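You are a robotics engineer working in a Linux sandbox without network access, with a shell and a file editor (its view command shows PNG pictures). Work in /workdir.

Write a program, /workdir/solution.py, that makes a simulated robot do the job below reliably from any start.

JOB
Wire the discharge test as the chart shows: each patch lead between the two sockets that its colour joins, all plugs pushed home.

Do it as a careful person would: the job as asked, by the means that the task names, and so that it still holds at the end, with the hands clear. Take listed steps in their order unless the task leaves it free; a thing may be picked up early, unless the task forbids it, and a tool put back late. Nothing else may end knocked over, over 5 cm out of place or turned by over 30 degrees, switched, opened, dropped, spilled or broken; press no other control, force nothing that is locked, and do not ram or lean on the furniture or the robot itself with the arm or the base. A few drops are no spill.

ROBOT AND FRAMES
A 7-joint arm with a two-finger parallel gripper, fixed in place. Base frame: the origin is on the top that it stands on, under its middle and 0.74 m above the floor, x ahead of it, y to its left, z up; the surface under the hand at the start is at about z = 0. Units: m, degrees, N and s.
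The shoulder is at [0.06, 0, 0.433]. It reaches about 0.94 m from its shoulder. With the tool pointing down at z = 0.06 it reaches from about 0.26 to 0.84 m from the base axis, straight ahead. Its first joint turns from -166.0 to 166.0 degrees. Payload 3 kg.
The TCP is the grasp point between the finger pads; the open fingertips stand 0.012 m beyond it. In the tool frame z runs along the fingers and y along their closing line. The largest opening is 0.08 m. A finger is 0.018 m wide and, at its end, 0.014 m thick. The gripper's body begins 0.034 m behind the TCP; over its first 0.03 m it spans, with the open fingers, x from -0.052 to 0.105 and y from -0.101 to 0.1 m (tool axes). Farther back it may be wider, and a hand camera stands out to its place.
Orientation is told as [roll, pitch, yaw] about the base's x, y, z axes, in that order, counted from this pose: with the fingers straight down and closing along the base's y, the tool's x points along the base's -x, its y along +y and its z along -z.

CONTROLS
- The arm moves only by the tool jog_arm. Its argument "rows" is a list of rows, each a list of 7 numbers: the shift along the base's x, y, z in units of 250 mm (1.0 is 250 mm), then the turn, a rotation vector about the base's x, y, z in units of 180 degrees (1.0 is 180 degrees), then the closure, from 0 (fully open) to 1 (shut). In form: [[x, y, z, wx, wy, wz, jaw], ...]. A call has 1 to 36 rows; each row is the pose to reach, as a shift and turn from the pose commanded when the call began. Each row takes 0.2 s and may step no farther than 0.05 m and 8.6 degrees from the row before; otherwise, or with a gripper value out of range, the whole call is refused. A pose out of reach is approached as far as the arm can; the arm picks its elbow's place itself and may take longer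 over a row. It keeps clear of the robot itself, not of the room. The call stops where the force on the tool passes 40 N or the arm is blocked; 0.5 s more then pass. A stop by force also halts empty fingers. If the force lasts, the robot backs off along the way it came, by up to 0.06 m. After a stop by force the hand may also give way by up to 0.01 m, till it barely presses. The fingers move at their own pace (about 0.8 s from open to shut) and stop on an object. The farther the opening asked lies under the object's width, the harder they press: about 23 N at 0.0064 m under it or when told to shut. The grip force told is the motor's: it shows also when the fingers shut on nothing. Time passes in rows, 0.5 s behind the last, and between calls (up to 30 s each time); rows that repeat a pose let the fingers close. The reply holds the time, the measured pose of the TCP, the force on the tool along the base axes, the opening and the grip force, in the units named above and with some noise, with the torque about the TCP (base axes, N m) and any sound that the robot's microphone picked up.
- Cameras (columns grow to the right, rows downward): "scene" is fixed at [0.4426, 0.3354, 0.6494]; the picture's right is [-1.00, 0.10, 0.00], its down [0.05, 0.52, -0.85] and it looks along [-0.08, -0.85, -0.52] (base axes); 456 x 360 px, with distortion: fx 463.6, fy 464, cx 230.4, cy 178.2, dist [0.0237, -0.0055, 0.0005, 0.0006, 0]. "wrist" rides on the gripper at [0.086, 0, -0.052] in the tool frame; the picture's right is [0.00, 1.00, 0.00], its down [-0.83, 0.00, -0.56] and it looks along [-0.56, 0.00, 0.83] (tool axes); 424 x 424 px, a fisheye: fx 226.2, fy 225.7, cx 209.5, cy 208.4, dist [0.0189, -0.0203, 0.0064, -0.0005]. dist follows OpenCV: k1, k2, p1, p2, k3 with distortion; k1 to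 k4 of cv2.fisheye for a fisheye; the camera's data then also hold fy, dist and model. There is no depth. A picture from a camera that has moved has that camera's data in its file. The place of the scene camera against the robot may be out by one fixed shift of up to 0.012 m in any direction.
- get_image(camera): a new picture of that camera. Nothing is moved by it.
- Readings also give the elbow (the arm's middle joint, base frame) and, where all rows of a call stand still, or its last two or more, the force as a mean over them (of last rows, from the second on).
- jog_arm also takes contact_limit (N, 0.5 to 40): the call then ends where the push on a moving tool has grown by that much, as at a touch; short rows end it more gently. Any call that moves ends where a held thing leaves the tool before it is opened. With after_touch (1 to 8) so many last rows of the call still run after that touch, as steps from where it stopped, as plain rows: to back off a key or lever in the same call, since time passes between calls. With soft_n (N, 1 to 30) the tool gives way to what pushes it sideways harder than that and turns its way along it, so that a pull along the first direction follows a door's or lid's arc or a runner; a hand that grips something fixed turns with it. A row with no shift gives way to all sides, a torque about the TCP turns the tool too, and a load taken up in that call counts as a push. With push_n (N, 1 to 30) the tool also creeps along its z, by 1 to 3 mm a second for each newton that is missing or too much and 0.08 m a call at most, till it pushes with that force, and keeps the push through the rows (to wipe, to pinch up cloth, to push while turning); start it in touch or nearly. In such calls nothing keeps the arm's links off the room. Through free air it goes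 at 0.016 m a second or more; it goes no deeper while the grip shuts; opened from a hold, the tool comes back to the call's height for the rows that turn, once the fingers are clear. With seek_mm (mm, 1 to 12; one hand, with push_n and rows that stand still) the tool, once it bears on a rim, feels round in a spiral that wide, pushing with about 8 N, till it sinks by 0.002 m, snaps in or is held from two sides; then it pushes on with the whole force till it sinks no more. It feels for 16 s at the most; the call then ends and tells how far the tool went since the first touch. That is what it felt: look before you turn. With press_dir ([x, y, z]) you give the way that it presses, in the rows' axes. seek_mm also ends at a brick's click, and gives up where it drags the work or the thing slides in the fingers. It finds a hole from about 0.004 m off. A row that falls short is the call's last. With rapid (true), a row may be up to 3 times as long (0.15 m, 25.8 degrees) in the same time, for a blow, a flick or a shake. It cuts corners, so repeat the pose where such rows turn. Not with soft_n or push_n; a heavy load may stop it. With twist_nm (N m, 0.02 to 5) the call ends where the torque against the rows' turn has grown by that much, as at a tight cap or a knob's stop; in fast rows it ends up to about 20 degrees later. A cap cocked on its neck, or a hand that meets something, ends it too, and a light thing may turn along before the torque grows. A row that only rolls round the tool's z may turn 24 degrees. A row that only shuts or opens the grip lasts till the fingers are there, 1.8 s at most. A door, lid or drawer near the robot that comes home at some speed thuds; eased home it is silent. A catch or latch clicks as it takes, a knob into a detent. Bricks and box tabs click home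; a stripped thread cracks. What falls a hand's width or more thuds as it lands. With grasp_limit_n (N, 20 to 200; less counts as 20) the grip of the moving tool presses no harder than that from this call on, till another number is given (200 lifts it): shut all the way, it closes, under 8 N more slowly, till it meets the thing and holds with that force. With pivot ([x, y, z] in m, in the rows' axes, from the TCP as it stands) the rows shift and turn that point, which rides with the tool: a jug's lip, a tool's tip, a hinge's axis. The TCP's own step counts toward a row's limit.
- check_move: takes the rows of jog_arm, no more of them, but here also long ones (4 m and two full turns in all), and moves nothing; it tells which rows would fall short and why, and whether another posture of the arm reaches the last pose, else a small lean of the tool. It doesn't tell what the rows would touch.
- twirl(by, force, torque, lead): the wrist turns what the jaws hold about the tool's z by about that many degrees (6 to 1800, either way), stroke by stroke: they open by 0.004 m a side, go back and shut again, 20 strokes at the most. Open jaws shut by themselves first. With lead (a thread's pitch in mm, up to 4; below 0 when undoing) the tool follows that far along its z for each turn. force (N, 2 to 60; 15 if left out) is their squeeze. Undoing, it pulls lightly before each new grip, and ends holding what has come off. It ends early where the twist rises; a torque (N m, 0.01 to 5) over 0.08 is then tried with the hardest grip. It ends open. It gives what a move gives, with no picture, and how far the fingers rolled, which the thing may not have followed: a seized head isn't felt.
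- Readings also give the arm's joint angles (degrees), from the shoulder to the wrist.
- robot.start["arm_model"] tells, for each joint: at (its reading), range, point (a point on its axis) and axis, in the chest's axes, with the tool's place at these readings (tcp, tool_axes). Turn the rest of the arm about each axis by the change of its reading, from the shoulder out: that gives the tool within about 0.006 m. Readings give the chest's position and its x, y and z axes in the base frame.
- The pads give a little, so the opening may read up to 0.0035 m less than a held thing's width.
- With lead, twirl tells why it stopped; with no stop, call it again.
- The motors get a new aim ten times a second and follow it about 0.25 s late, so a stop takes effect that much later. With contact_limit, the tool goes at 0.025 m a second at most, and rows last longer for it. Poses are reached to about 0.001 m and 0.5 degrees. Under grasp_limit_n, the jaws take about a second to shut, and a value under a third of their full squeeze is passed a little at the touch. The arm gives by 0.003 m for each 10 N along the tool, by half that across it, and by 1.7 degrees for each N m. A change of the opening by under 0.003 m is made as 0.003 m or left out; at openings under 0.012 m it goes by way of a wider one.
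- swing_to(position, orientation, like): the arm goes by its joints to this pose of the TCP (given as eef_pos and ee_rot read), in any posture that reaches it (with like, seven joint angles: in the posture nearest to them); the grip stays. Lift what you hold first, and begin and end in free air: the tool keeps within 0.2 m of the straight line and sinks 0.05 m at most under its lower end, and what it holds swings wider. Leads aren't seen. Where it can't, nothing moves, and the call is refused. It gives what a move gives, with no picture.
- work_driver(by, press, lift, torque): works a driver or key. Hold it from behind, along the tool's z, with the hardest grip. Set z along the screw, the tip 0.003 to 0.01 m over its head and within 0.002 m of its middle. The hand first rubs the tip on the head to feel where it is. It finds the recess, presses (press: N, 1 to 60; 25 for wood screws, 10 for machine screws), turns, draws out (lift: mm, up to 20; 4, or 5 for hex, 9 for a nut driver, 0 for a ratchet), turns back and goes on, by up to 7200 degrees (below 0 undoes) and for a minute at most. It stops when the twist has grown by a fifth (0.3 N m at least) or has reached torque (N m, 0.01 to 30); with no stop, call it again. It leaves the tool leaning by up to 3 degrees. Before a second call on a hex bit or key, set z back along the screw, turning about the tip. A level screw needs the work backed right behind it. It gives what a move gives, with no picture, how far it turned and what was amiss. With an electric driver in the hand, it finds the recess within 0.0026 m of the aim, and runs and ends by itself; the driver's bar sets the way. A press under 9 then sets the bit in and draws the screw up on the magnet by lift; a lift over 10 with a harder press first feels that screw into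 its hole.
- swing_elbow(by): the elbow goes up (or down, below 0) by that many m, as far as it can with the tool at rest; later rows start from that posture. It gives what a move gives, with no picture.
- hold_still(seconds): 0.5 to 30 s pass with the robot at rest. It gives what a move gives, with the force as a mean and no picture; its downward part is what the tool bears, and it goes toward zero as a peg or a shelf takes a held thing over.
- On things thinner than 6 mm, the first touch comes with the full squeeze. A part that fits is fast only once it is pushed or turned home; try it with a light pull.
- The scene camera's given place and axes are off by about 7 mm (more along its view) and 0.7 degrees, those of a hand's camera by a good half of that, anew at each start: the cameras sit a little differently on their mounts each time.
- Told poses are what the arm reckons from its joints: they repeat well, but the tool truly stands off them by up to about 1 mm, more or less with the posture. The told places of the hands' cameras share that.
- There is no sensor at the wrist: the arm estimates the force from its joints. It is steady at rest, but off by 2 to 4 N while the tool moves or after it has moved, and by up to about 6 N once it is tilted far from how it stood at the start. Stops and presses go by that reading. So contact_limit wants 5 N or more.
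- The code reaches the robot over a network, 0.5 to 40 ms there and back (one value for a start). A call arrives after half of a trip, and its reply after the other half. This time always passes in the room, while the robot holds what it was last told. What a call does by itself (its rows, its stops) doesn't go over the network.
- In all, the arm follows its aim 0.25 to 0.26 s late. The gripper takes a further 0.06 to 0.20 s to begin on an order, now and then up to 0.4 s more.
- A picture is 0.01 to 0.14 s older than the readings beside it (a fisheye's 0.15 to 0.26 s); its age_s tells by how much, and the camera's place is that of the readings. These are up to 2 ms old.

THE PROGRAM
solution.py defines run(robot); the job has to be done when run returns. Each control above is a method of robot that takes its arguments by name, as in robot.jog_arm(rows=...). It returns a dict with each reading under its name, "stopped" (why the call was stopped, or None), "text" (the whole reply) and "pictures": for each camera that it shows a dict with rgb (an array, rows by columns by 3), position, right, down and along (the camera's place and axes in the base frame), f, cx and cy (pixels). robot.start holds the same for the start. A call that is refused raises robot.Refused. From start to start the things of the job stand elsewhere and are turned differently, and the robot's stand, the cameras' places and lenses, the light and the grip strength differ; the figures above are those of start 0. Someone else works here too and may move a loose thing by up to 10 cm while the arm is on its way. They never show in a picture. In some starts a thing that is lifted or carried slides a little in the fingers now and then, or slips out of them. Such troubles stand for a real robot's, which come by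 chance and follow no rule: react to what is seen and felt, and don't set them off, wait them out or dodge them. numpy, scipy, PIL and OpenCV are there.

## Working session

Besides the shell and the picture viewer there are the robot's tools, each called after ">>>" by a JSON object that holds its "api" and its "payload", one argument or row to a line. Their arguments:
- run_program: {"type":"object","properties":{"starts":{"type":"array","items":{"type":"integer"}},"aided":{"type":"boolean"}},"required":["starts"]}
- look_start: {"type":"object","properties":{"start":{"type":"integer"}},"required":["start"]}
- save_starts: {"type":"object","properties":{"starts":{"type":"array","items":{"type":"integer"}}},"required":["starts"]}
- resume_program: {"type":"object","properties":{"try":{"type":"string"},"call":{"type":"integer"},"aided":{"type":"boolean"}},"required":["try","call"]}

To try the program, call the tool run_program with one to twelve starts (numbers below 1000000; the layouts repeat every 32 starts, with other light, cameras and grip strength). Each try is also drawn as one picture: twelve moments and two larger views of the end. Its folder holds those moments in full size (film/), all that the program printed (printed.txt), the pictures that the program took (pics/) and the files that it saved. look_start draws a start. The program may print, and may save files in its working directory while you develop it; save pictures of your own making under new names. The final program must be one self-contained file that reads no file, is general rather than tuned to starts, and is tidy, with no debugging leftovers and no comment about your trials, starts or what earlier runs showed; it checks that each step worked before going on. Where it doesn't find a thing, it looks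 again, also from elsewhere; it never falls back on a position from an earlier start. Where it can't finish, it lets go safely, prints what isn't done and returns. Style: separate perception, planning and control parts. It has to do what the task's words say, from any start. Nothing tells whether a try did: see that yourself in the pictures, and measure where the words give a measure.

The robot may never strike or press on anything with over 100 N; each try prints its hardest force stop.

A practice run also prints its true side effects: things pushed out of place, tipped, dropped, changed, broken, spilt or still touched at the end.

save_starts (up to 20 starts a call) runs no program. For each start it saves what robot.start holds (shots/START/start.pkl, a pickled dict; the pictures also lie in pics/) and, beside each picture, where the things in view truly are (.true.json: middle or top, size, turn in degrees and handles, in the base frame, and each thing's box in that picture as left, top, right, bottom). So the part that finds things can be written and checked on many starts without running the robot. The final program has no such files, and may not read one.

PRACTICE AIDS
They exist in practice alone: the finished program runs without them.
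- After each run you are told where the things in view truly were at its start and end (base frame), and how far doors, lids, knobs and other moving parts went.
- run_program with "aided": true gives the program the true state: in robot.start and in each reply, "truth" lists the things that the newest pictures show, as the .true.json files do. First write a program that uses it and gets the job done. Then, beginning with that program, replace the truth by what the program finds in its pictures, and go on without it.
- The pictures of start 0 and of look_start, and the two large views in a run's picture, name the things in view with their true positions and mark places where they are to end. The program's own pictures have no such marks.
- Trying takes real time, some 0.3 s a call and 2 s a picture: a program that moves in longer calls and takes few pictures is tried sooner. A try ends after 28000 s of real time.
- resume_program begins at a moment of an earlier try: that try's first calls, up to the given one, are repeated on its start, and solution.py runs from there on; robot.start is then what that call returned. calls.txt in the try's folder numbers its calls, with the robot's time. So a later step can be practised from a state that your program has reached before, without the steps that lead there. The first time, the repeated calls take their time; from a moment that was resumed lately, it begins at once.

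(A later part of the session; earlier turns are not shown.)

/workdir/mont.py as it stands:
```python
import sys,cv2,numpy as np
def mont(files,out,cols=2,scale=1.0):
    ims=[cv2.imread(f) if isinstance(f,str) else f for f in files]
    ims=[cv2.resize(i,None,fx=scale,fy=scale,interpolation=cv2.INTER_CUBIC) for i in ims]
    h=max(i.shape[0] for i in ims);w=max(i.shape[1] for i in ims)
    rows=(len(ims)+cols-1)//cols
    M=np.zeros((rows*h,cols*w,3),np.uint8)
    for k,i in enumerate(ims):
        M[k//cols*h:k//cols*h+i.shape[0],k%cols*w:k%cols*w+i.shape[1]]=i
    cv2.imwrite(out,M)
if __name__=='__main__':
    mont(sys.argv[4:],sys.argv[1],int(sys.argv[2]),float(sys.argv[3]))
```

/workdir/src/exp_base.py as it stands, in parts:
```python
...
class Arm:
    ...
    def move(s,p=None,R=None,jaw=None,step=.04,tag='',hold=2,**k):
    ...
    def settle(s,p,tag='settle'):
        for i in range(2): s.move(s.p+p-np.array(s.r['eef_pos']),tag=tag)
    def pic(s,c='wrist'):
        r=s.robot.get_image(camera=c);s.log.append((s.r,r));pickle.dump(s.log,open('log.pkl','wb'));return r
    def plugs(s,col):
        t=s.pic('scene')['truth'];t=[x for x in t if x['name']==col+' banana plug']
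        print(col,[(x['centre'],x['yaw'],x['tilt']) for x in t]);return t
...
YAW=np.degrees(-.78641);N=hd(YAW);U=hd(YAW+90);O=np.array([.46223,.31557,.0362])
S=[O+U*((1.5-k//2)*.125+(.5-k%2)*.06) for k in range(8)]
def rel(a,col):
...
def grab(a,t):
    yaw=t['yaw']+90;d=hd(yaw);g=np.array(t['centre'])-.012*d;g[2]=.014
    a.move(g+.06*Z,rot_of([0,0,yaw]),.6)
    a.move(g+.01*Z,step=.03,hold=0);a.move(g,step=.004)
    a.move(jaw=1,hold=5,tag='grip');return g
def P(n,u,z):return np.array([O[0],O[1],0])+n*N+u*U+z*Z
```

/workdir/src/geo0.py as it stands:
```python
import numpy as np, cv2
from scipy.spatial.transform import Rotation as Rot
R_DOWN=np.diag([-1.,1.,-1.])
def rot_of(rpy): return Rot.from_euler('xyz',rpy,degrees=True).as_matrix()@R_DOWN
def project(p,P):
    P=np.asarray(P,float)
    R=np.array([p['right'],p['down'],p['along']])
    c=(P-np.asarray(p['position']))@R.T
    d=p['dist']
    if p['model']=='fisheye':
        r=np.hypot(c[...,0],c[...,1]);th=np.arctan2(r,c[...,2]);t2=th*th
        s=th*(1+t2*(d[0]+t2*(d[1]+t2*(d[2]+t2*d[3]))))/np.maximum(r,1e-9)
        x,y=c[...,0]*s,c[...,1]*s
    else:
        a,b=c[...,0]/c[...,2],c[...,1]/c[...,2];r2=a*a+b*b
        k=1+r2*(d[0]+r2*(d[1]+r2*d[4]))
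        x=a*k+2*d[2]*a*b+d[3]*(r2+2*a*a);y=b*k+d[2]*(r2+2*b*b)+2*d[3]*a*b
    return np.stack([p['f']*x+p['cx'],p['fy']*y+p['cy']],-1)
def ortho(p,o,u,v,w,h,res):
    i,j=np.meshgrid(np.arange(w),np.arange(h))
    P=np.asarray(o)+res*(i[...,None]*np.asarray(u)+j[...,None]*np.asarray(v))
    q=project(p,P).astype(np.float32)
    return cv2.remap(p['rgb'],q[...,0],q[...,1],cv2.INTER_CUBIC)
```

```bash
cd /workdir; cat t_ba.py; echo ------; cat t_rail.py; echo -----; cat solution.py | tail -80
```

```text
import sys;sys.path.insert(0,'src')
from geo0 import *
import pickle
from scipy.optimize import least_squares
from scipy.ndimage import map_coordinates
log=pickle.load(open('runs/003_start10/log.pkl','rb'))
W=[l['pictures']['wrist'] for l in log if 'wrist' in l['pictures']]
z=np.array([0,0,1.])
def corr(p,d,f=1):
    q=dict(p);R=np.array([p['right'],p['down'],p['along']])
    q['position']=p['position']+d[:3]@R
    R2=Rot.from_rotvec(d[3:6]).as_matrix().T@R
    q['right'],q['down'],q['along']=R2;q['f']=p['f']*f;q['fy']=p['fy']*f
    return q
def socks(x):
    a=x[2];n=np.array([np.cos(a),np.sin(a),0]);u=np.array([-n[1],n[0],0]);o=np.array([x[0],x[1],x[3]])
    U=np.array([(1.5-k//2)*x[4]+(.5-k%2)*x[5] for k in range(8)])
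    return o+U[:,None]*u,n,u
def detect(p,c,u,search):
    res=1/3000;h=int((search+.014)/res)
    im=ortho(p,c+h*res*u+h*res*z,-u,-z,2*h+1,2*h+1,res).astype(np.float32)
    if (im.max(2)==0).mean()>.05: return
    im=np.log(im+12)
    y,x=np.mgrid[-38:39,-38:39];r=np.hypot(x,y)*res*1000
    A=((r>4)&(r<7.5)).astype(np.float32);B=((r>9.5)&(r<12)).astype(np.float32);A/=A.sum();B/=B.sum()
    f=lambda I,K:cv2.filter2D(I,-1,K)
    ma,mb=f(im,A),f(im,B);va=(f(im*im,A)-ma**2).sum(2);vb=(f(im*im,B)-mb**2).sum(2)
    s=((ma-mb)**2).sum(2)/(va+vb+.003)
    s[:38]=s[-38:]=0;s[:,:38]=s[:,-38:]=0
    j,i=np.unravel_index(s.argmax(),s.shape)
    if s[j,i]<8:return
    d=(ma-mb)[j,i];g=cv2.GaussianBlur(np.exp(im)@(d/np.exp(mb[j,i])),(0,0),1.5)
    an=np.linspace(0,2*np.pi,48,endpoint=False);rr=np.arange(17,35,.25)
    for _ in range(2):
        v=map_coordinates(g,[j+np.sin(an)[:,None]*rr,i+np.cos(an)[:,None]*rr],order=1)
        gr=np.maximum(-np.gradient(v,axis=1),0)**3;e=(gr*rr).sum(1)/(gr.sum(1)+1e-12)
        M=np.c_[np.ones(48),np.cos(an),np.sin(an)];co=np.linalg.lstsq(M,e,rcond=None)[0];i+=co[1];j+=co[2]
    return project(p,c-(i-h)*res*u-(j-h)*res*z),s.max(),co[0]*res,np.std(e-M@co)*res
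x=np.r_[.465,.32,np.radians(-44),.03,.124,.06,np.zeros(6),1]
for it,search in enumerate((.012,.006,.004)):
    S,n,u=socks(x);obs=[]
    for k,p in enumerate(W):
        q=corr(p,x[6:12],x[12])
        for s in range(8):
            if np.linalg.norm(S[s]-q['position'])>.33:continue
            r=detect(q,S[s],u,search)
            if r and r[3]<.0004: obs.append((k,s)+r)
    def fun(x,free):
        S,n,u=socks(x);Q=[corr(p,x[6:12],x[12]) for p in W]
        return np.r_[np.concatenate([project(Q[o[0]],S[o[1]])-o[2] for o in obs]),(x[12]-1)*(1 if free else 1e4)]
    for free in (1,0):
        r=least_squares(fun,x,loss='soft_l1',f_scale=.5,args=(free,),x_scale=.01);x=r.x
        print(len(obs),np.round(x,5),np.std(r.fun))
        print('   sd',np.round(np.sqrt(np.diag(np.linalg.inv(r.jac.T@r.jac)))*np.std(r.fun),5))
e=r.fun[:-1].reshape(-1,2)
for k in range(len(W)): print(k,[(o[1],*np.round(ee,1).tolist()) for o,ee in zip(obs,e) if o[0]==k])
print(np.median([o[4] for o in obs]))
pickle.dump(x,open('v/x10.pkl','wb'))
------
import sys;sys.path.insert(0,'src')
from geo0 import *
import pickle,json,time
from scipy.optimize import minimize
from scipy.ndimage import map_coordinates
def balanced(rgb):
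    im=rgb.astype(np.float32)+4
    px=im.reshape(-1,3);m=px.mean(1);sat=np.ptp(px,axis=1)/m
    grey=np.median(px[(sat<.35)&(m>np.percentile(m,35))],0)
    return im/grey
def classes(rgb):
    im=balanced(rgb);r,g,b=np.moveaxis(np.log(im),2,0);v=np.log(im.mean(2))
    ramp=lambda x,a,c:np.clip((x-a)/(c-a),0,1)
    neutral=ramp(np.abs(r-b)+np.abs(r-g),.45,.25)
    return np.stack([ramp(b-r,.35,.7),neutral*ramp(v,-.05,.3),ramp(g-b,.5,1.)*ramp(r-g,.9,.6),neutral*ramp(v,-.3,-.6)])
H=.066
def model():
    P=[];C=[];W=[]
    for k in range(4):
        c=(1.5-k)*.125
        for u in np.linspace(-.048,.048,7):
            for n in np.linspace(.008,.085,6):
                if k==2 and abs(u)<.04 and .03<n<.08: P.append((n,c+u,H));C.append(1)
                else: P.append((n,c+u,H));C.append(k)
                W.append(1)
            for z in (.012,.025,.04,.055): P.append((0,c+u,z));C.append(k);W.append(1 if k!=1 else 0)
            for n,z in ((-.015,0),(-.03,0)): P.append((n,c+u,z));C.append(k);W.append(-1 if k!=1 else 0)
            P.append((.11,c+u,H));C.append(k);W.append(-1 if k!=1 else 0)
    return np.array(P),np.array(C),np.array(W)
P,C,W=model()
def score(p,cl,X):
    X=np.atleast_2d(X);c,s=np.cos(X[:,2:]),np.sin(X[:,2:])
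    w=np.stack([X[:,:1]+c*P[:,0]-s*P[:,1],X[:,1:2]+s*P[:,0]+c*P[:,1],np.broadcast_to(P[:,2],(len(X),len(P)))],-1)
    q=project(p,w)
    v=map_coordinates(cl,[np.broadcast_to(C,q.shape[:2]),q[...,1],q[...,0]],order=1)
    return v@W/np.maximum(W,0).sum()
def find(p):
    cl=classes(p['rgb'])
    X=np.stack(np.meshgrid(np.arange(-.2,.9,.025),np.arange(-.8,.8,.025),np.radians(np.arange(0,360,8))),-1).reshape(-1,3)
    ok=np.zeros(len(X))
    for k in (0,2):
        u=(1.5-k)*.125;c,s=np.cos(X[:,2]),np.sin(X[:,2])
        q=project(p,np.c_[X[:,0]+c*.03-s*u,X[:,1]+s*.03+c*u,np.full(len(X),H)])
        ok+=map_coordinates(cv2.blur(cl[k],(15,15)),[q[:,1],q[:,0]],order=0)
    X=X[np.argsort(-ok)[:3000]]
    s=score(p,cl,X);out=[]
    for i in np.argsort(-s)[:60]:
        if any(np.linalg.norm((X[i]-o[1])[:2])<.06 and np.cos(X[i][2]-o[1][2])>.9 for o in out):continue
        r=minimize(lambda x:-score(p,cl,x)[0],X[i],method='Nelder-Mead',options=dict(initial_simplex=X[i]+np.r_[np.zeros((1,3)),np.diag([.01,.01,.05])],xatol=5e-4,fatol=1e-3))
        out.append((-r.fun,r.x))
        if len(out)>3:break
    return sorted(out,key=lambda o:-o[0])
if __name__=='__main__':
  ims=[];R={}
  for s in range(16):
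    d=pickle.load(open(f'shots/{s}/start.pkl','rb'));p=d['pictures']['scene'];t0=time.time()
    o=find(p);x=o[0][1];R[s]=x
    n=np.array([np.cos(x[2]),np.sin(x[2]),0]);u=np.array([-n[1],n[0],0]);O=np.r_[x[:2],0]
    t=json.load(open(f'shots/{s}/pics/000_scene.true.json'))['things']
    print(s,np.round([a[0] for a in o],2),np.round(x[:2],3),round(np.degrees(x[2])),'base n,u',np.round([-O@n,-O@u],2),'chart',[np.round([(a['centre']-O)@n,(a['centre']-O)@u,(a['yaw']+90-np.degrees(x[2])+180)%360-180],2) for a in t if 'chart' in a['name']])
    print('    ',' '.join('%s(%d %d %d)'%(a['name'][:3],1000*((a['centre']-O)@n),1000*((a['centre']-O)@u),(a['yaw']+90-np.degrees(x[2])+180)%360-180) for a in t if 'plug' in a['name']))
    im=ortho(p,O+.45*u+.12*n,-u,-n,450,290,.002)[...,::-1].copy()
    for k in range(10,290,50):cv2.line(im,(0,k),(450,k),(0,255,0),1)
    ims.append(im)
  from mont import mont
  mont(ims,'v/a.png',4,1);pickle.dump(R,open('v/rails.pkl','wb'))
-----
        a,b=c[...,0]/c[...,2],c[...,1]/c[...,2];r2=a*a+b*b
        k=1+r2*(d[0]+r2*(d[1]+r2*d[4]))
        x=a*k+2*d[2]*a*b+d[3]*(r2+2*a*a);y=b*k+d[2]*(r2+2*b*b)+2*d[3]*a*b
    return np.stack([p['f']*x+p['cx'],p['fy']*y+p['cy']],-1)
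def ortho(p,o,u,v,w,h,res):
    i,j=np.meshgrid(np.arange(w),np.arange(h))
    P=np.asarray(o)+res*(i[...,None]*np.asarray(u)+j[...,None]*np.asarray(v))
    q=project(p,P).astype(np.float32)
    return cv2.remap(p['rgb'],q[...,0],q[...,1],cv2.INTER_CUBIC)
import pickle,time
Z=np.array([0,0,1.])
class Arm:
    def __init__(s,robot):
        s.robot=robot;s.r=robot.start;s.p=np.array(s.r['eef_pos']);s.R=rot_of(s.r['ee_rot']);s.jaw=0;s.log=[]
    def show(s,tag=''):
        r=s.r;print(tag,'t',r['t'],'err',np.round((np.array(r['eef_pos'])-s.p)*1000,1),r['ee_rot'],'F',r.get('mean force',r['force']),'w',r['grip_width'],r['grip_force'],'q7',r['joint angles'][6],[l for l in r['text'].split('\n') if l.split(':')[0] not in ('t','eef_pos','ee_rot','force','mean force','moment','grip_width','grip_force','joint angles','elbow','chest position','chest axes',"joints allow a turn about the tool's z of")])
    def move(s,p=None,R=None,jaw=None,step=.04,tag='',hold=2,**k):
        p=s.p if p is None else np.array(p);R=s.R if R is None else R
        if jaw is not None:s.jaw=jaw
        w=Rot.from_matrix(R@s.R.T).as_rotvec();d=p-s.p
        n=int(max(np.linalg.norm(d)/step,np.degrees(np.linalg.norm(w))/7))+1
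        rows=[list(d*i/n/.25)+list(w*i/n/np.pi)+[s.jaw] for i in range(1,n+1)]
        rows+=[rows[-1]]*hold
        s.r=r=s.robot.jog_arm(rows=rows,**k)
        s.p,s.R=p,R
        s.show(tag)
        if r['stopped'] or 'push_n' in k or 'short' in r['text']: s.p=np.array(r['eef_pos']);s.R=rot_of(r['ee_rot'])
    def settle(s,p,tag='settle'):
        for i in range(2): s.move(s.p+p-np.array(s.r['eef_pos']),tag=tag)
    def pic(s,c='wrist'):
        r=s.robot.get_image(camera=c);s.log.append((s.r,r));pickle.dump(s.log,open('log.pkl','wb'));return r
    def plugs(s,col):
        t=s.pic('scene')['truth'];t=[x for x in t if x['name']==col+' banana plug']
        print(col,[(x['centre'],x['yaw'],x['tilt']) for x in t]);return t
def hd(deg):return np.array([np.cos(np.radians(deg)),np.sin(np.radians(deg)),0])
YAW=np.degrees(-.78641);N=hd(YAW);U=hd(YAW+90);O=np.array([.46223,.31557,.0362])
S=[O+U*((1.5-k//2)*.125+(.5-k%2)*.06) for k in range(8)]
def rel(a,col):
    t=a.robot.get_image(camera='scene')
    a.log.append((a.r,t))
    out=[]
    for x in t['truth']:
        if x['name']==col+' banana plug':
            e=np.array(x['centre'])-O;out.append((round(e@N,3).item(),round(e@U,3).item(),x['centre'][2],round((x['yaw']+90-YAW+180)%360-180),x['tilt']))
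    e=np.array(a.r['eef_pos'])-O
    print('   ',col,'tcp',np.round([e@N,e@U,a.r['eef_pos'][2]],3),out)
def grab(a,t):
    yaw=t['yaw']+90;d=hd(yaw);g=np.array(t['centre'])-.012*d;g[2]=.014
    a.move(g+.06*Z,rot_of([0,0,yaw]),.6)
    a.move(g+.01*Z,step=.03,hold=0);a.move(g,step=.004)
    a.move(jaw=1,hold=5,tag='grip');return g
def P(n,u,z):return np.array([O[0],O[1],0])+n*N+u*U+z*Z
def run(robot):
    a=Arm(robot);sh=a.show
    R0=rot_of([0,0,YAW])
    def at(t=''):
        e=np.array(a.r['eef_pos'])-O;F=np.array(a.r.get('mean force',a.r['force']));print(t,'at',np.round([e@N,e@U,a.r['eef_pos'][2]],4),'F',np.round([F@N,F@U,F[2]],1),a.r['grip_width'],[l for l in a.r['text'].split('\n')[14:]])
    def probe(p,tag):
        p0=a.p.copy();F0=np.array(a.r['force']);n=int(np.linalg.norm(p-p0)/.002)
        for i in range(1,n+1):
            a.move(p0+(p-p0)*i/n,hold=0)
            if np.linalg.norm(np.array(a.r['force'])-F0)>6:break
        at(tag);a.move(p0)
    a.show=lambda t:0
    a.move(P(-.04,-.19,.06),R0,.8);a.move(P(-.04,-.19,.036));probe(P(-.04,-.19,.015),'block down')
    a.move(P(-.064,-.19,.036));a.move(P(-.064,-.19,.016));probe(P(-.02,-.19,.016),'fwd at .016')
    a.move(P(-.064,-.19,.028));a.move(P(-.04,-.19,.028));probe(P(-.016,-.19,.028),'fwd at .028')
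    a.move(P(-.064,-.19,.1));a.move(P(-.08,.02,.1),rot_of([0,0,YAW+180]));a.move(P(-.08,.02,.04));probe(P(-.08,.02,.026),'camera down');a.move(P(-.08,.02,.1))
    t=a.plugs('red')[0];grab(a,t);a.move(a.p+.03*Z,R0)
    home=S[5]-.0175*N+.0075*Z
    for dy,dz in ((1,0),(1.5,0),(2,0),(2.7,0),(-1.5,0),(-2.3,0),(0,1.5),(0,2.3),(0,-1.5),(0,-2.3)):
        o=(dy*U+dz*Z)/1000
        a.move(home-.023*N+o);a.settle(home-.023*N+o);at('off %s %s'%(dy,dz));a.move(a.p+.008*N,step=.002);at('     ');a.move(a.p-.008*N,step=.004)
    a.move(home-.023*N+.003*U+.002*Z);at('pre');a.pic()
    a.move(push_n=12,seek_mm=6,press_dir=list(N),hold=1);at('seek');print(a.r['text']);rel(a,'red')
    a.move(jaw=.7);a.move(a.p-.029*N,step=.01);at('back');a.move(jaw=1-.0075/.08,hold=5);at('closed');a.pic()
    for i in range(9):
        a.move(a.p+.003*N,step=.001,hold=1);at('push');rel(a,'red')
        if 'snap' in a.r['text'] or a.r['stopped']:break
    a.pic();a.move(np.array(a.r['eef_pos'])-.002*N);a.move(jaw=.7);a.move(a.p+.05*Z);a.pic();rel(a,'red')
```

View /workdir/start0/pics/000_scene.png

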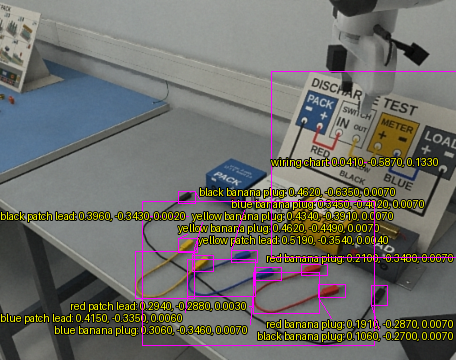

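```bash
cd /workdir; ls runs/008_start10 runs/008_start10/pics runs/004_start10/pics; cat runs/008_start10/printed.txt; cat t_plug.py t_hand.py t_gap.py
```

```text
runs/004_start10/pics:
000_scene.json
000_scene.png
000_wrist.json
000_wrist.png
001_scene.json
001_scene.png
003_wrist.json
003_wrist.png
009_wrist.json
009_wrist.png
011_wrist.json
011_wrist.png
014_wrist.json
014_wrist.png
015_scene.json
015_scene.png
017_wrist.json
017_wrist.png
018_scene.json
018_scene.png
020_wrist.json
020_wrist.png
021_scene.json
021_scene.png
025_wrist.json
025_wrist.png
026_scene.json
026_scene.png
032_wrist.json
032_wrist.png
036_wrist.json
036_wrist.png
045_wrist.json
045_wrist.png
050_wrist.json
050_wrist.png
051_scene.json
051_scene.png
053_wrist.json
053_wrist.png
054_scene.json
054_scene.png
056_wrist.json
056_wrist.png
057_scene.json
057_scene.png
059_wrist.json
059_wrist.png
060_scene.json
060_scene.png

runs/008_start10:
calls.txt
film
film.png
log.pkl
pics
printed.txt
solution.py

runs/008_start10/pics:
000_scene.json
000_scene.png
000_wrist.json
000_wrist.png
056_scene.json
056_scene.png
125_wrist.json
125_wrist.png
128_scene.json
128_scene.png
132_wrist.json
132_wrist.png
134_scene.json
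134_scene.png
136_scene.json
136_scene.png
138_scene.json
138_scene.png
140_scene.json
140_scene.png
142_scene.json
142_scene.png
144_scene.json
144_scene.png
146_scene.json
146_scene.png
148_scene.json
148_scene.png
150_scene.json
150_scene.png
151_wrist.json
151_wrist.png
155_wrist.json
155_wrist.png
156_scene.json
156_scene.png
block down at [-0.0399 -0.1894  0.0231] F [ 0.4 -0.2  9. ] 0.0164 []
fwd at .016 at [-0.0503 -0.1904  0.0157] F [-7.3 -1.5 -0.1] 0.0164 []
fwd at .028 at [-0.0167 -0.1901  0.028 ] F [-1.3 -0.4 -2. ] 0.0164 []
camera down at [-0.0809  0.0201  0.026 ] F [-1.8 -1.5 -1.3] 0.0164 []
red [([0.373, 0.3, 0.007], -135.0, 90), ([0.328, 0.255, 0.007], -135.0, 90)]
off 1 0 at [-0.0403 -0.0918  0.0436] F [-1.6  0.8 -1.3] 0.0118 []
      at [-0.0368 -0.0917  0.0434] F [-12.3   1.4   0.5] 0.0118 []
off 1.5 0 at [-0.0407 -0.0908  0.0442] F [-0.6  0.2 -0.8] 0.0118 []
      at [-0.0366 -0.0915  0.0441] F [-10.4  -0.8   0. ] 0.0118 []
off 2 0 at [-0.0402 -0.0908  0.0438] F [-1.  -0.4 -1.1] 0.0118 []
      at [-0.0366 -0.0908  0.0438] F [-10.9  -0.4  -1.8] 0.0118 []
off 2.7 0 at [-0.0408 -0.0897  0.044 ] F [-1.4  0.1 -1.8] 0.0118 []
      at [-0.0366 -0.0896  0.0437] F [-10.6  -1.4  -1.2] 0.0118 []
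off -1.5 0 at [-0.0406 -0.0942  0.0434] F [-1.5  0.7 -1.7] 0.0118 []
      at [-0.0366 -0.094   0.0435] F [-10.2   0.7   0.1] 0.0118 []
off -2.3 0 at [-0.0404 -0.0947  0.0433] F [ 0.   0.4 -1.3] 0.0118 []
      at [-0.0366 -0.0957  0.0439] F [-12.9  -0.9   0.2] 0.0118 []
off 0 1.5 at [-0.0404 -0.0925  0.0454] F [-2.1  0.5 -1.1] 0.0118 []
      at [-0.0367 -0.0925  0.0455] F [-11.8   1.3  -0.9] 0.0118 []
off 0 2.3 at [-0.0411 -0.0932  0.0461] F [-0.9  0.4 -1.2] 0.0118 []
      at [-0.037  -0.0932  0.0459] F [-10.7  -0.2  -0.8] 0.0118 []
off 0 -1.5 at [-0.0402 -0.0926  0.0422] F [-0.8 -0.7 -1.5] 0.0118 []
      at [-0.0369 -0.0927  0.042 ] F [-11.4  -1.6  -1.4] 0.0118 []
off 0 -2.3 at [-0.0408 -0.093   0.0414] F [-1.2  0.2 -2. ] 0.0118 []
      at [-0.0366 -0.0932  0.0414] F [-10.8  -0.5  -0.8] 0.0118 []
pre at [-0.0406 -0.0895  0.0462] F [-1.8  0.9 -1.9] 0.0118 []
seek at [-0.0352 -0.0916  0.0519] F [-8.5  0.7 -1.8] 0.0118 ['stops so far: 1, the hardest at 40 N']
t: 142.1
eef_pos: [0.3725, 0.2758, 0.0519]
ee_rot: [0.1, 0.3, -44.8]
force: [-2.8, 8.8, -1.7]
mean force: [-5.53, 6.51, -1.83]
moment: [0.09, 0.27, 0.17]
grip_width: 0.0118
grip_force: 31.1
joint angles: [43.3, 35.3, 0.8, 145.0, 13.6, -0.4, 75.1]
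elbow: [0.241, 0.1721, 0.6432]
joints allow a turn about the tool's z of: [90.0, -350.0]
the tool went since the first touch: [-0.0003, -0.0025, 0.006]
chest position: [-0.0001, -0.0, 0.4329]
chest axes: [[1.0, 0.0, 0.0], [0.0, 1.0, 0.0], [0.0, 0.0, 1.0]]
stops so far: 1, the hardest at 40 N
    red tcp [-0.035 -0.092  0.052] [(-0.024, -0.091, 0.033, 0, 83), (-0.051, -0.139, 0.007, 0, 90)]
back at [-0.0613 -0.0926  0.0519] F [-1.2  0.6 -1.6] 0.0239 []
closed at [-0.0613 -0.0926  0.0518] F [-1.1  0.4 -1.6] 0.0077 []
push at [-0.0581 -0.0921  0.0517] F [-1.3  0.1 -1. ] 0.0077 []
    red tcp [-0.058 -0.092  0.052] [(-0.027, -0.094, 0.007, -13, 90), (-0.051, -0.139, 0.007, -1, 90)]
push at [-0.0553 -0.0921  0.0516] F [-1.3  0.6 -0.9] 0.0077 []
    red tcp [-0.055 -0.092  0.052] [(-0.027, -0.094, 0.007, -13, 90), (-0.051, -0.139, 0.007, -1, 90)]
push at [-0.0524 -0.0918  0.0517] F [-3.   1.4 -2. ] 0.0077 []
    red tcp [-0.052 -0.092  0.052] [(-0.027, -0.094, 0.007, -13, 90), (-0.051, -0.139, 0.007, -1, 90)]
push at [-0.0491 -0.0925  0.0518] F [-2.3 -0.2 -0.3] 0.0077 []
    red tcp [-0.049 -0.092  0.052] [(-0.027, -0.094, 0.007, -13, 90), (-0.051, -0.139, 0.007, -1, 90)]
push at [-0.0461 -0.0925  0.0516] F [-0.6  0.1 -0.2] 0.0077 []
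    red tcp [-0.046 -0.092  0.052] [(-0.027, -0.094, 0.007, -13, 90), (-0.051, -0.139, 0.007, -1, 90)]
push at [-0.0434 -0.0926  0.0512] F [-0.6  1.1 -1. ] 0.0077 []
    red tcp [-0.043 -0.093  0.051] [(-0.027, -0.094, 0.007, -13, 90), (-0.051, -0.139, 0.007, -1, 90)]
push at [-0.0404 -0.0925  0.0514] F [-0.2  0.6  0. ] 0.0077 []
    red tcp [-0.04  -0.093  0.051] [(-0.027, -0.094, 0.007, -13, 90), (-0.051, -0.139, 0.007, -1, 90)]
push at [-0.0373 -0.0925  0.0514] F [-0.   1.  -2.3] 0.0077 []
    red tcp [-0.037 -0.093  0.051] [(-0.027, -0.094, 0.007, -13, 90), (-0.051, -0.139, 0.007, -1, 90)]
push at [-0.0346 -0.0925  0.0514] F [-0.8 -0.1 -0.8] 0.0077 []
    red tcp [-0.035 -0.093  0.051] [(-0.027, -0.094, 0.007, -13, 90), (-0.051, -0.139, 0.007, -1, 90)]
    red tcp [-0.034 -0.093  0.101] [(-0.027, -0.094, 0.007, -13, 90), (-0.051, -0.139, 0.007, -1, 90)]
exec(open('t_ba.py').read().split("x=np.r_[.465")[0])
x=pickle.load(open('v/x10.pkl','rb'))
ims=[]
T=[([0.373, 0.3, 0.007],-135,(4,7,8,13)),([0.475,0.391,0.007],-140,(3,8,9,14)),([0.541,0.494,0.007],-133,(2,9,12,15))]
for c,yaw,ks in T:
  a=np.radians(yaw+90);d=np.array([np.cos(a),np.sin(a),0]);l=np.array([-d[1],d[0],0])
  for k in ks:
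   for zz in (.013,.0065):
    q=corr(W[k],x[6:12])
    im=ortho(q,np.array([c[0],c[1],zz])-.05*d+.02*l,d,-l,900,400,1e-4)[...,::-1].copy()
    im=np.clip(im*1.5,0,255).astype(np.uint8)
    for xx in range(0,900,50): cv2.line(im,(xx,0),(xx,30 if xx%100==0 else 15),(0,255,0),2)
    cv2.line(im,(500,0),(500,400),(0,255,0),1);cv2.line(im,(0,200),(900,200),(0,255,0),1)
    ims.append(im)
from mont import mont
mont(ims,'v/a.png',4,.5)
import sys;sys.path.insert(0,'src')
from geo0 import *
import pickle
from mont import mont
ims=[]
for s in (1,3,5,6,9,10,12,15):
    d=pickle.load(open(f'shots/{s}/start.pkl','rb'));p=d['pictures']['scene']
    im=ortho(p,[-.35,.4,.1],[1,0,0],[0,-1,0],460,460,.8/460)[...,::-1].copy()
    im=np.clip(im*2.,0,255).astype(np.uint8)
    for k in np.arange(-.3,.45,.1):
        cv2.line(im,(int((k+.35)*575),0),(int((k+.35)*575),460),(0,255,0) if abs(k)>.01 else (0,0,255),1)
        cv2.line(im,(0,int((.4-k)*575)),(460,int((.4-k)*575)),(0,255,0) if abs(k)>.01 else (0,0,255),1)
    ims.append(im)
for s in (1,10,5,0):
    d=pickle.load(open(f'shots/{s}/start.pkl','rb'));p=d['pictures']['scene']
    im=ortho(p,np.array(d['eef_pos'])+[-.14,0,.2],[1,0,0],[0,0,-1],460,460,.23/460)[...,::-1].copy()
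    for k in np.arange(-.1,.1,.05): cv2.line(im,(int((k+.14)*2000),0),(int((k+.14)*2000),460),(0,255,0),1)
    for k in (0,.034,.064,.1): cv2.line(im,(0,int((.2-k)*2000)),(460,int((.2-k)*2000)),(0,255,0),1)
    ims.append(im)
mont(ims,'v/a.png',4,1)
exec(open('t_ba.py').read().split("x=np.r_[.465")[0])
x=pickle.load(open('v/x10.pkl','rb'))
S,n,u=socks(x)
log=pickle.load(open('runs/004_start10/log.pkl','rb'))
W=[(a,l['pictures']['wrist']) for a,l in log if 'wrist' in l['pictures']]
ims=[]
for k in (-3,-2,-1):
    q=corr(W[k][1],x[6:12])
    c=S[5].copy();c[2]=.0425
    im=ortho(q,c-.06*n+.02*u,n,-u,900,400,1e-4)[...,::-1].copy()
    im=np.clip(im*2.,0,255).astype(np.uint8)
    for xx in range(0,900,50): cv2.line(im,(xx,0),(xx,30 if xx%100==0 else 15),(0,255,0),2)
    cv2.line(im,(600,0),(600,400),(0,255,0),1);cv2.line(im,(0,200),(900,200),(0,255,0),1)
    ims.append(im)
from mont import mont
mont(ims,'v/a.png',3,.6)
for a,p in W[-6:-2]: print(np.round([(a['eef_pos']-S[5])@v for v in (n,u,z)],4),a['moment'])
```

```bash
cd /workdir; cat runs/004_start10/printed.txt | cut -c1-220 | head -60; python3 mont.py v/a.png 3 1.4 runs/004_start10/pics/009_wrist.png runs/004_start10/pics/011_wrist.png runs/004_start10/pics/014_wrist.png runs/004_start10/pics/045_wrist.png runs/008_start10/pics/125_wrist.png runs/008_start10/pics/132_wrist.png
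```

```text
blue [([0.436, 0.379, 0.007], -142.0, 90), ([0.385, 0.339, 0.007], -142.0, 90)]
 t 2.6 err [-0.3 -0.2  0.3] [0.0, -0.1, -51.9] F [1.12, 0.56, -2.08] w 0.0316 0.0 q7 94.1 []
 t 4.2 err [-0.4  0.   0.3] [0.0, -0.1, -51.9] F [-0.78, 0.99, -0.9] w 0.0316 0.0 q7 93.2 []
 t 5.7 err [-0.1  0.   0.4] [0.0, -0.1, -51.9] F [0.5, 1.37, 0.05] w 0.0316 0.2 q7 93.1 []
settle t 6.8 err [-0.1  0.1  0.9] [0.0, -0.1, -51.9] F [0.46, 1.39, 0.27] w 0.0316 0.0 q7 93.1 []
settle t 8.0 err [-0.3  0.2  0.2] [0.0, -0.1, -51.9] F [-0.09, 1.95, 0.36] w 0.0316 0.0 q7 93.1 []
grip t 10.2 err [-0.3  0.2  0.1] [0.0, -0.1, -51.9] F [0.36, 1.73, 0.56] w 0.0124 31.1 q7 93.1 []
 t 11.6 err [-0.1  0.   0.5] [0.0, -0.2, -51.9] F [-1.22, -0.32, -1.31] w 0.0124 31.5 q7 93.1 []
blue [([0.436, 0.379, 0.038], -142.0, 90), ([0.385, 0.339, 0.007], -142.0, 90)]
 t 13.0 err [-0.4  0.2 -0.1] [0.0, -0.2, -51.9] F [-0.31, 0.23, -2.19] w 0.0124 30.9 q7 93.3 []
blue [([0.436, 0.379, 0.067], -142.0, 90), ([0.383, 0.338, 0.008], -143.0, 90)]
 t 15.4 err [-0.1  0.5 -0.1] [-0.1, 0.2, -44.9] F [-1.95, 1.74, -0.74] w 0.0124 30.9 q7 84.6 []
blue [([0.365, 0.283, 0.067], -135.0, 90), ([0.382, 0.332, 0.009], -89.0, 89)]
 t 16.9 err [ 0.2  0.4 -0.1] [-0.1, 0.2, -44.9] F [0.55, 0.62, -0.4] w 0.0124 30.7 q7 83.2 []
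settle t 18.0 err [ 0.4  0.9 -0.2] [-0.1, 0.2, -44.9] F [0.43, 0.45, -0.06] w 0.0124 30.6 q7 83.2 []
settle t 19.1 err [ 0.6  0.1 -0.1] [-0.1, 0.2, -44.9] F [0.32, 1.11, -0.54] w 0.0124 30.9 q7 83.1 []
blue [([0.372, 0.275, 0.037], -135.0, 90), ([0.381, 0.337, 0.007], -73.0, 85)]
in -28 t 20.8 err [-0.2 -0.   0.2] [-0.1, 0.2, -44.9] F [-0.1, 1.46, -2.42] w 0.0124 31.3 q7 82.9 []
in -26 t 22.3 err [-0.3  0.4  0.1] [-0.1, 0.2, -44.9] F [-0.24, 1.73, -2.75] w 0.0124 30.8 q7 82.7 []
in -24 t 23.8 err [-0.7  0.9 -0.1] [-0.1, 0.2, -44.9] F [-0.17, 1.7, -3.37] w 0.0124 30.5 q7 82.6 []
in -22 t 25.4 err [-0.1  0.3 -0.1] [-0.1, 0.2, -44.9] F [0.28, 1.1, -3.03] w 0.0124 31.0 q7 82.3 []
in -20 t 26.9 err [-0.5  0.5 -0.1] [-0.1, 0.2, -44.9] F [0.31, 1.33, -2.14] w 0.0124 31.2 q7 82.1 []
in -18 t 28.5 err [-0.1  0.7  0.7] [-0.1, 0.2, -44.9] F [-0.84, 0.07, -2.83] w 0.0124 30.6 q7 81.9 []
in -16 t 30.0 err [-0.8  1.2 -0.3] [-0.1, 0.3, -44.8] F [-1.89, 4.06, -3.41] w 0.0124 30.7 q7 81.6 []
in -14 t 31.6 err [-0.3  1.1 -0.4] [-0.1, 0.4, -44.8] F [-1.03, 4.46, -4.96] w 0.0124 31.3 q7 81.3 []
in -12 t 33.2 err [-0.7  1.6 -0.2] [0.0, 0.5, -44.7] F [-2.28, 7.0, -5.03] w 0.0124 31.4 q7 81.0 []
in -10 t 34.7 err [-1.6  2.  -0.5] [-0.1, 0.5, -44.8] F [-4.18, 6.14, -4.6] w 0.0124 31.1 q7 81.0 []
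in -8 t 36.2 err [-0.4  1.3 -0.5] [-0.1, 0.4, -44.8] F [-2.33, 3.85, -3.86] w 0.0124 31.5 q7 80.7 []
in -6 t 37.8 err [-0.7  1.5 -0.5] [-0.1, 0.4, -44.8] F [-2.74, 4.92, -4.14] w 0.0124 31.2 q7 80.5 []
in -4 t 39.3 err [-1.7  2.5 -0.5] [-0.1, 0.5, -44.7] F [-4.52, 6.39, -4.77] w 0.0124 30.8 q7 80.3 []
in -2 t 40.9 err [-2.5  3.2 -0.3] [-0.1, 0.5, -44.6] F [-6.71, 8.3, -4.2] w 0.0124 30.9 q7 80.1 []
in 0 t 42.4 err [-3.6  4.1 -0.6] [-0.1, 0.6, -44.5] F [-9.43, 10.51, -4.7] w 0.0124 30.4 q7 80.0 []
in 2 t 44.0 err [-4.7  5.1 -0.6] [-0.2, 0.6, -44.5] F [-12.46, 13.27, -4.27] w 0.0124 31.0 q7 79.9 []
blue [([0.39, 0.257, 0.036], -134.0, 89), ([0.382, 0.338, 0.007], -55.0, 89)]
 t 46.5 err [-4.7  5.2 -0.6] [-0.2, 0.6, -44.5] F [-1.23, 0.6, -1.82] w 0.0282 0.1 q7 79.9 []
blue [([0.39, 0.257, 0.036], -135.0, 90), ([0.382, 0.338, 0.007], -55.0, 89)]
 t 47.9 err [-0.2  0.7  0.1] [0.2, 0.2, -45.0] F [-0.49, -0.27, -1.73] w 0.0282 0.0 q7 79.7 []
blue [([0.39, 0.257, 0.036], -135.0, 90), ([0.382, 0.338, 0.007], -55.0, 89)]
 t 50.0 err [-0.3  0.5 -0.3] [-0.1, 0.0, -45.0] F [0.24, 0.8, -1.28] w 0.08 0.1 q7 94.8 []
blue [([0.39, 0.257, 0.036], -135.0, 90), ([0.382, 0.338, 0.007], -55.0, 89)]
```

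View /workdir/v/a.png

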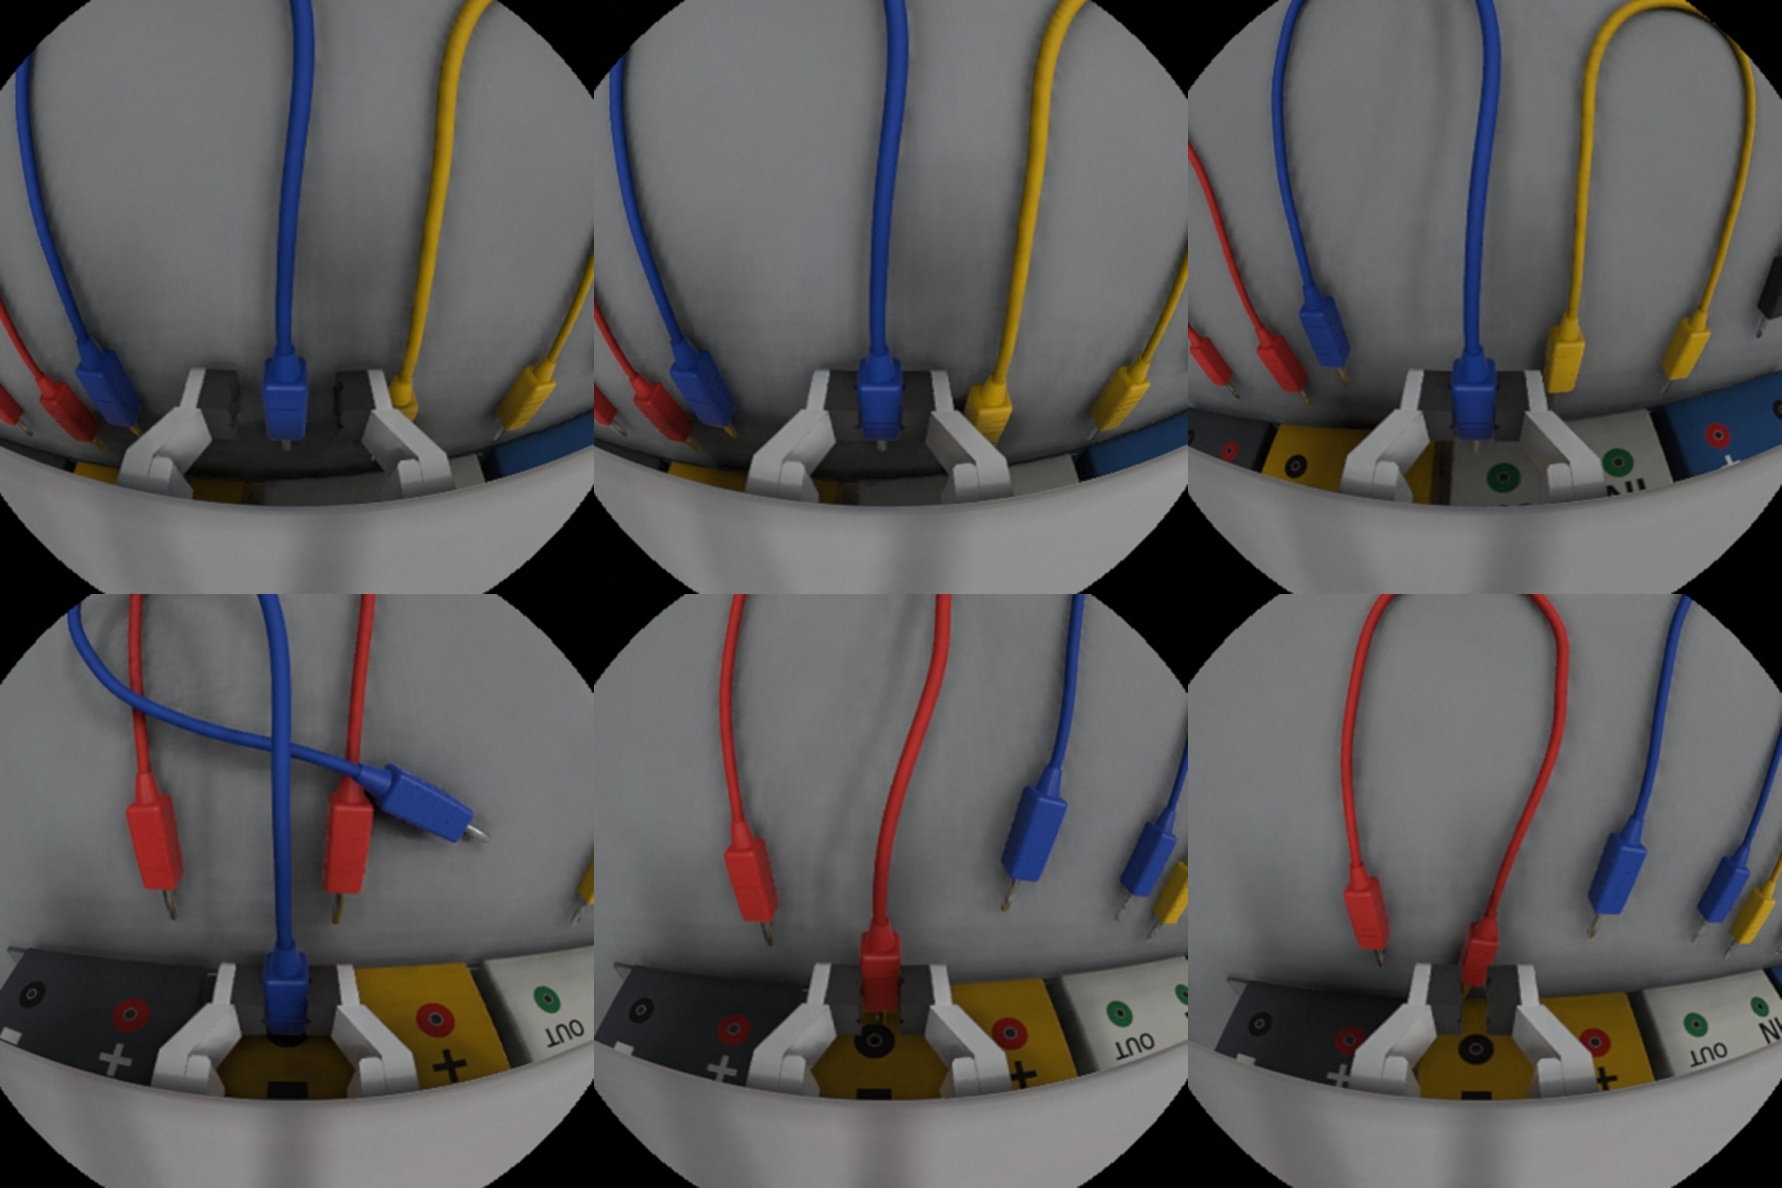

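```bash
cd /workdir; sed -n 48,68p runs/008_start10/calls.txt | cut -c1-260; python3 - <<'E'
import pickle,numpy as np
L=pickle.load(open('runs/008_start10/log.pkl','rb'))
for a,r in L[:3]:
    print(a['eef_pos'],a['ee_rot'],a['joint angles'],a['text'].split('\n')[-1])
print([k for k in L[0][0].keys()])
print([k for k in L[0][1].keys()])
p=L[1][1]['pictures']['wrist'];print({k:v for k,v in p.items() if k!='rgb'})
d=pickle.load(open('shots/0/start.pkl','rb'));print(d.keys());print(d['arm_model'])
E
```

```text
48 47.8 s jog_arm
49 47.9 s get_image
50 54.0 s jog_arm
51 54.9 s jog_arm
52 56.5 s jog_arm
53 57.5 s jog_arm
54 58.6 s jog_arm
55 59.8 s jog_arm
56 60.9 s jog_arm
57 62.0 s jog_arm
58 63.8 s jog_arm
59 65.1 s jog_arm
60 66.3 s jog_arm
61 67.4 s jog_arm
62 68.5 s jog_arm
63 70.3 s jog_arm
64 71.6 s jog_arm
65 72.8 s jog_arm
66 73.9 s jog_arm
67 75.0 s jog_arm
68 76.8 s jog_arm
[0.4189, 0.3869, 0.1] [0.0, 0.1, 134.9] [13.7, 39.9, 28.4, 125.2, -45.5, 25.4, -56.1] chest axes: [[1.0, 0.0, 0.0], [0.0, 1.0, 0.0], [0.0, 0.0, 1.0]]
[0.3702, 0.2811, 0.0462] [0.0, -0.1, -45.2] [44.9, 36.5, 0.1, 144.2, 13.2, -0.7, 77.0] stops so far: 1, the hardest at 40 N
[0.3725, 0.2758, 0.0519] [0.1, 0.3, -44.8] [43.3, 35.3, 0.8, 145.0, 13.6, -0.4, 75.1] stops so far: 1, the hardest at 40 N
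['stopped', 'text', 't', 'eef_pos', 'ee_rot', 'force', 'mean force', 'moment', 'grip_width', 'grip_force', 'joint angles', 'elbow', "joints allow a turn about the tool's z of", 'chest position', 'chest axes', 'truth', 'pictures']
['stopped', 'text', 'taken', 'truth', 'pictures']
{'position': array([0.3085, 0.3433, 0.0984]), 'right': array([ 7.106e-01,  7.036e-01, -7.000e-04]), 'down': array([ 0.5825, -0.5878,  0.5613]), 'along': array([ 0.3946, -0.3993, -0.8276]), 'f': 226.2, 'cx': 209.5, 'cy': 208.4, 'fy': 225.7, 'dist': array([ 0.0189, -0.0203,  0.0064, -0.0005]), 'model': 'fisheye', 'age_s': 0.222}
dict_keys(['stopped', 'text', 't', 'eef_pos', 'ee_rot', 'force', 'moment', 'grip_width', 'grip_force', 'joint angles', 'elbow', 'chest position', 'chest axes', 'pictures', 'arm_model'])
{'at': [-74.31, -19.04, -0.47, 150.55, -0.2, 48.42, -74.76], 'range': [[-164.0, 164.0], [-99.0, 99.0], [-164.0, 164.0], [6.0, 174.0], [-164.0, 164.0], [-33.0, 179.0], [-209.0, 119.0]], 'point': [[0.06, 0.0, 0.0], [0.06, 0.0, 0.0], [0.0321, 0.0992, 0.2988], [0.0526, 0.024, 0.3257], [0.1431, -0.3061, 0.1329], [0.1431, -0.3061, 0.1329], [0.1664, -0.391, 0.026]], 'axis': [[0.0, 0.0, 1.0], [0.9627, 0.2705, 0.0], [-0.0882, 0.314, 0.9453], [0.9648, 0.263, 0.0027], [0.1987, -0.7219, -0.6629], [0.9642, 0.2653, 0.0], [0.0003, -0.001, -1.0]], 'slides': [False, False, False, False, False, False, False], 'tcp': [0.1665, -0.3911, -0.074], 'tool_axes': [[-1.0, -0.0025, -0.0003], [-0.0025, 1.0, -0.001], [0.0003, -0.001, -1.0]]}
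```

```bash
cd /workdir; cat src/geo0.py src/exp_base.py > solution.py; cat >> solution.py <<'E'

def run(robot):
    a=Arm(robot)
    R0=rot_of([0,0,YAW])
    def at(t=''):
        e=np.array(a.r['eef_pos'])-S[5];F=np.array(a.r.get('mean force',a.r['force']));print(t,'at',np.round(1000*np.array([e@N,e@U,e[2]]),1),'F',np.round([F@N,F@U,F[2]],1),a.r['grip_width'],a.r['grip_force'],[l for l in a.r['text'].split('\n') if 'heard' in l or 'stop' in l or 'went' in l])
    a.show=lambda t:0
    a.move(P(-.1,-.1,.15),R0,.6)
    t=a.plugs('red')[0];grab(a,t);at('grip');a.pic();a.move(a.p+.03*Z,R0);a.pic();rel(a,'red')
    home=S[5]-.0175*N+.0075*Z
    for dy,dz in ((0,0),(1,0),(1.5,0),(2,0),(2.7,0),(3.5,0),(-1.5,0),(-2.3,0),(-3,0),(0,1.5),(0,2.3),(0,3),(0,-1.5),(0,-2.3),(0,-3)):
        o=(dy*U+dz*Z)/1000
        a.move(home-.023*N+o);a.settle(home-.023*N+o);at('off %s %s'%(dy,dz));a.move(a.p+.007*N,step=.002);at('     ');a.move(a.p-.007*N,step=.004)
    a.pic();rel(a,'red')
    a.move(home-.023*N+.003*U+.002*Z);at('pre');a.pic()
    a.move(push_n=10,seek_mm=5,press_dir=list(N),hold=1);at('seek');rel(a,'red');a.pic()
    a.move(home-.006*N,step=.002);at('in');rel(a,'red');a.pic()
    a.move(jaw=.7);a.move(a.p-.029*N,step=.01);at('back');rel(a,'red');a.pic();a.move(jaw=1-.0075/.08,hold=5);at('closed');a.pic()
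    for i in range(11):
        a.move(a.p+.003*N,step=.001,hold=1);at('push');rel(a,'red')
        if 'snap' in a.r['text'] or a.r['stopped']:break
    a.pic();a.move(np.array(a.r['eef_pos'])-.002*N);a.move(jaw=.7);a.move(a.p+.05*Z);a.pic();rel(a,'red')
E
```

```text
(no output)
```

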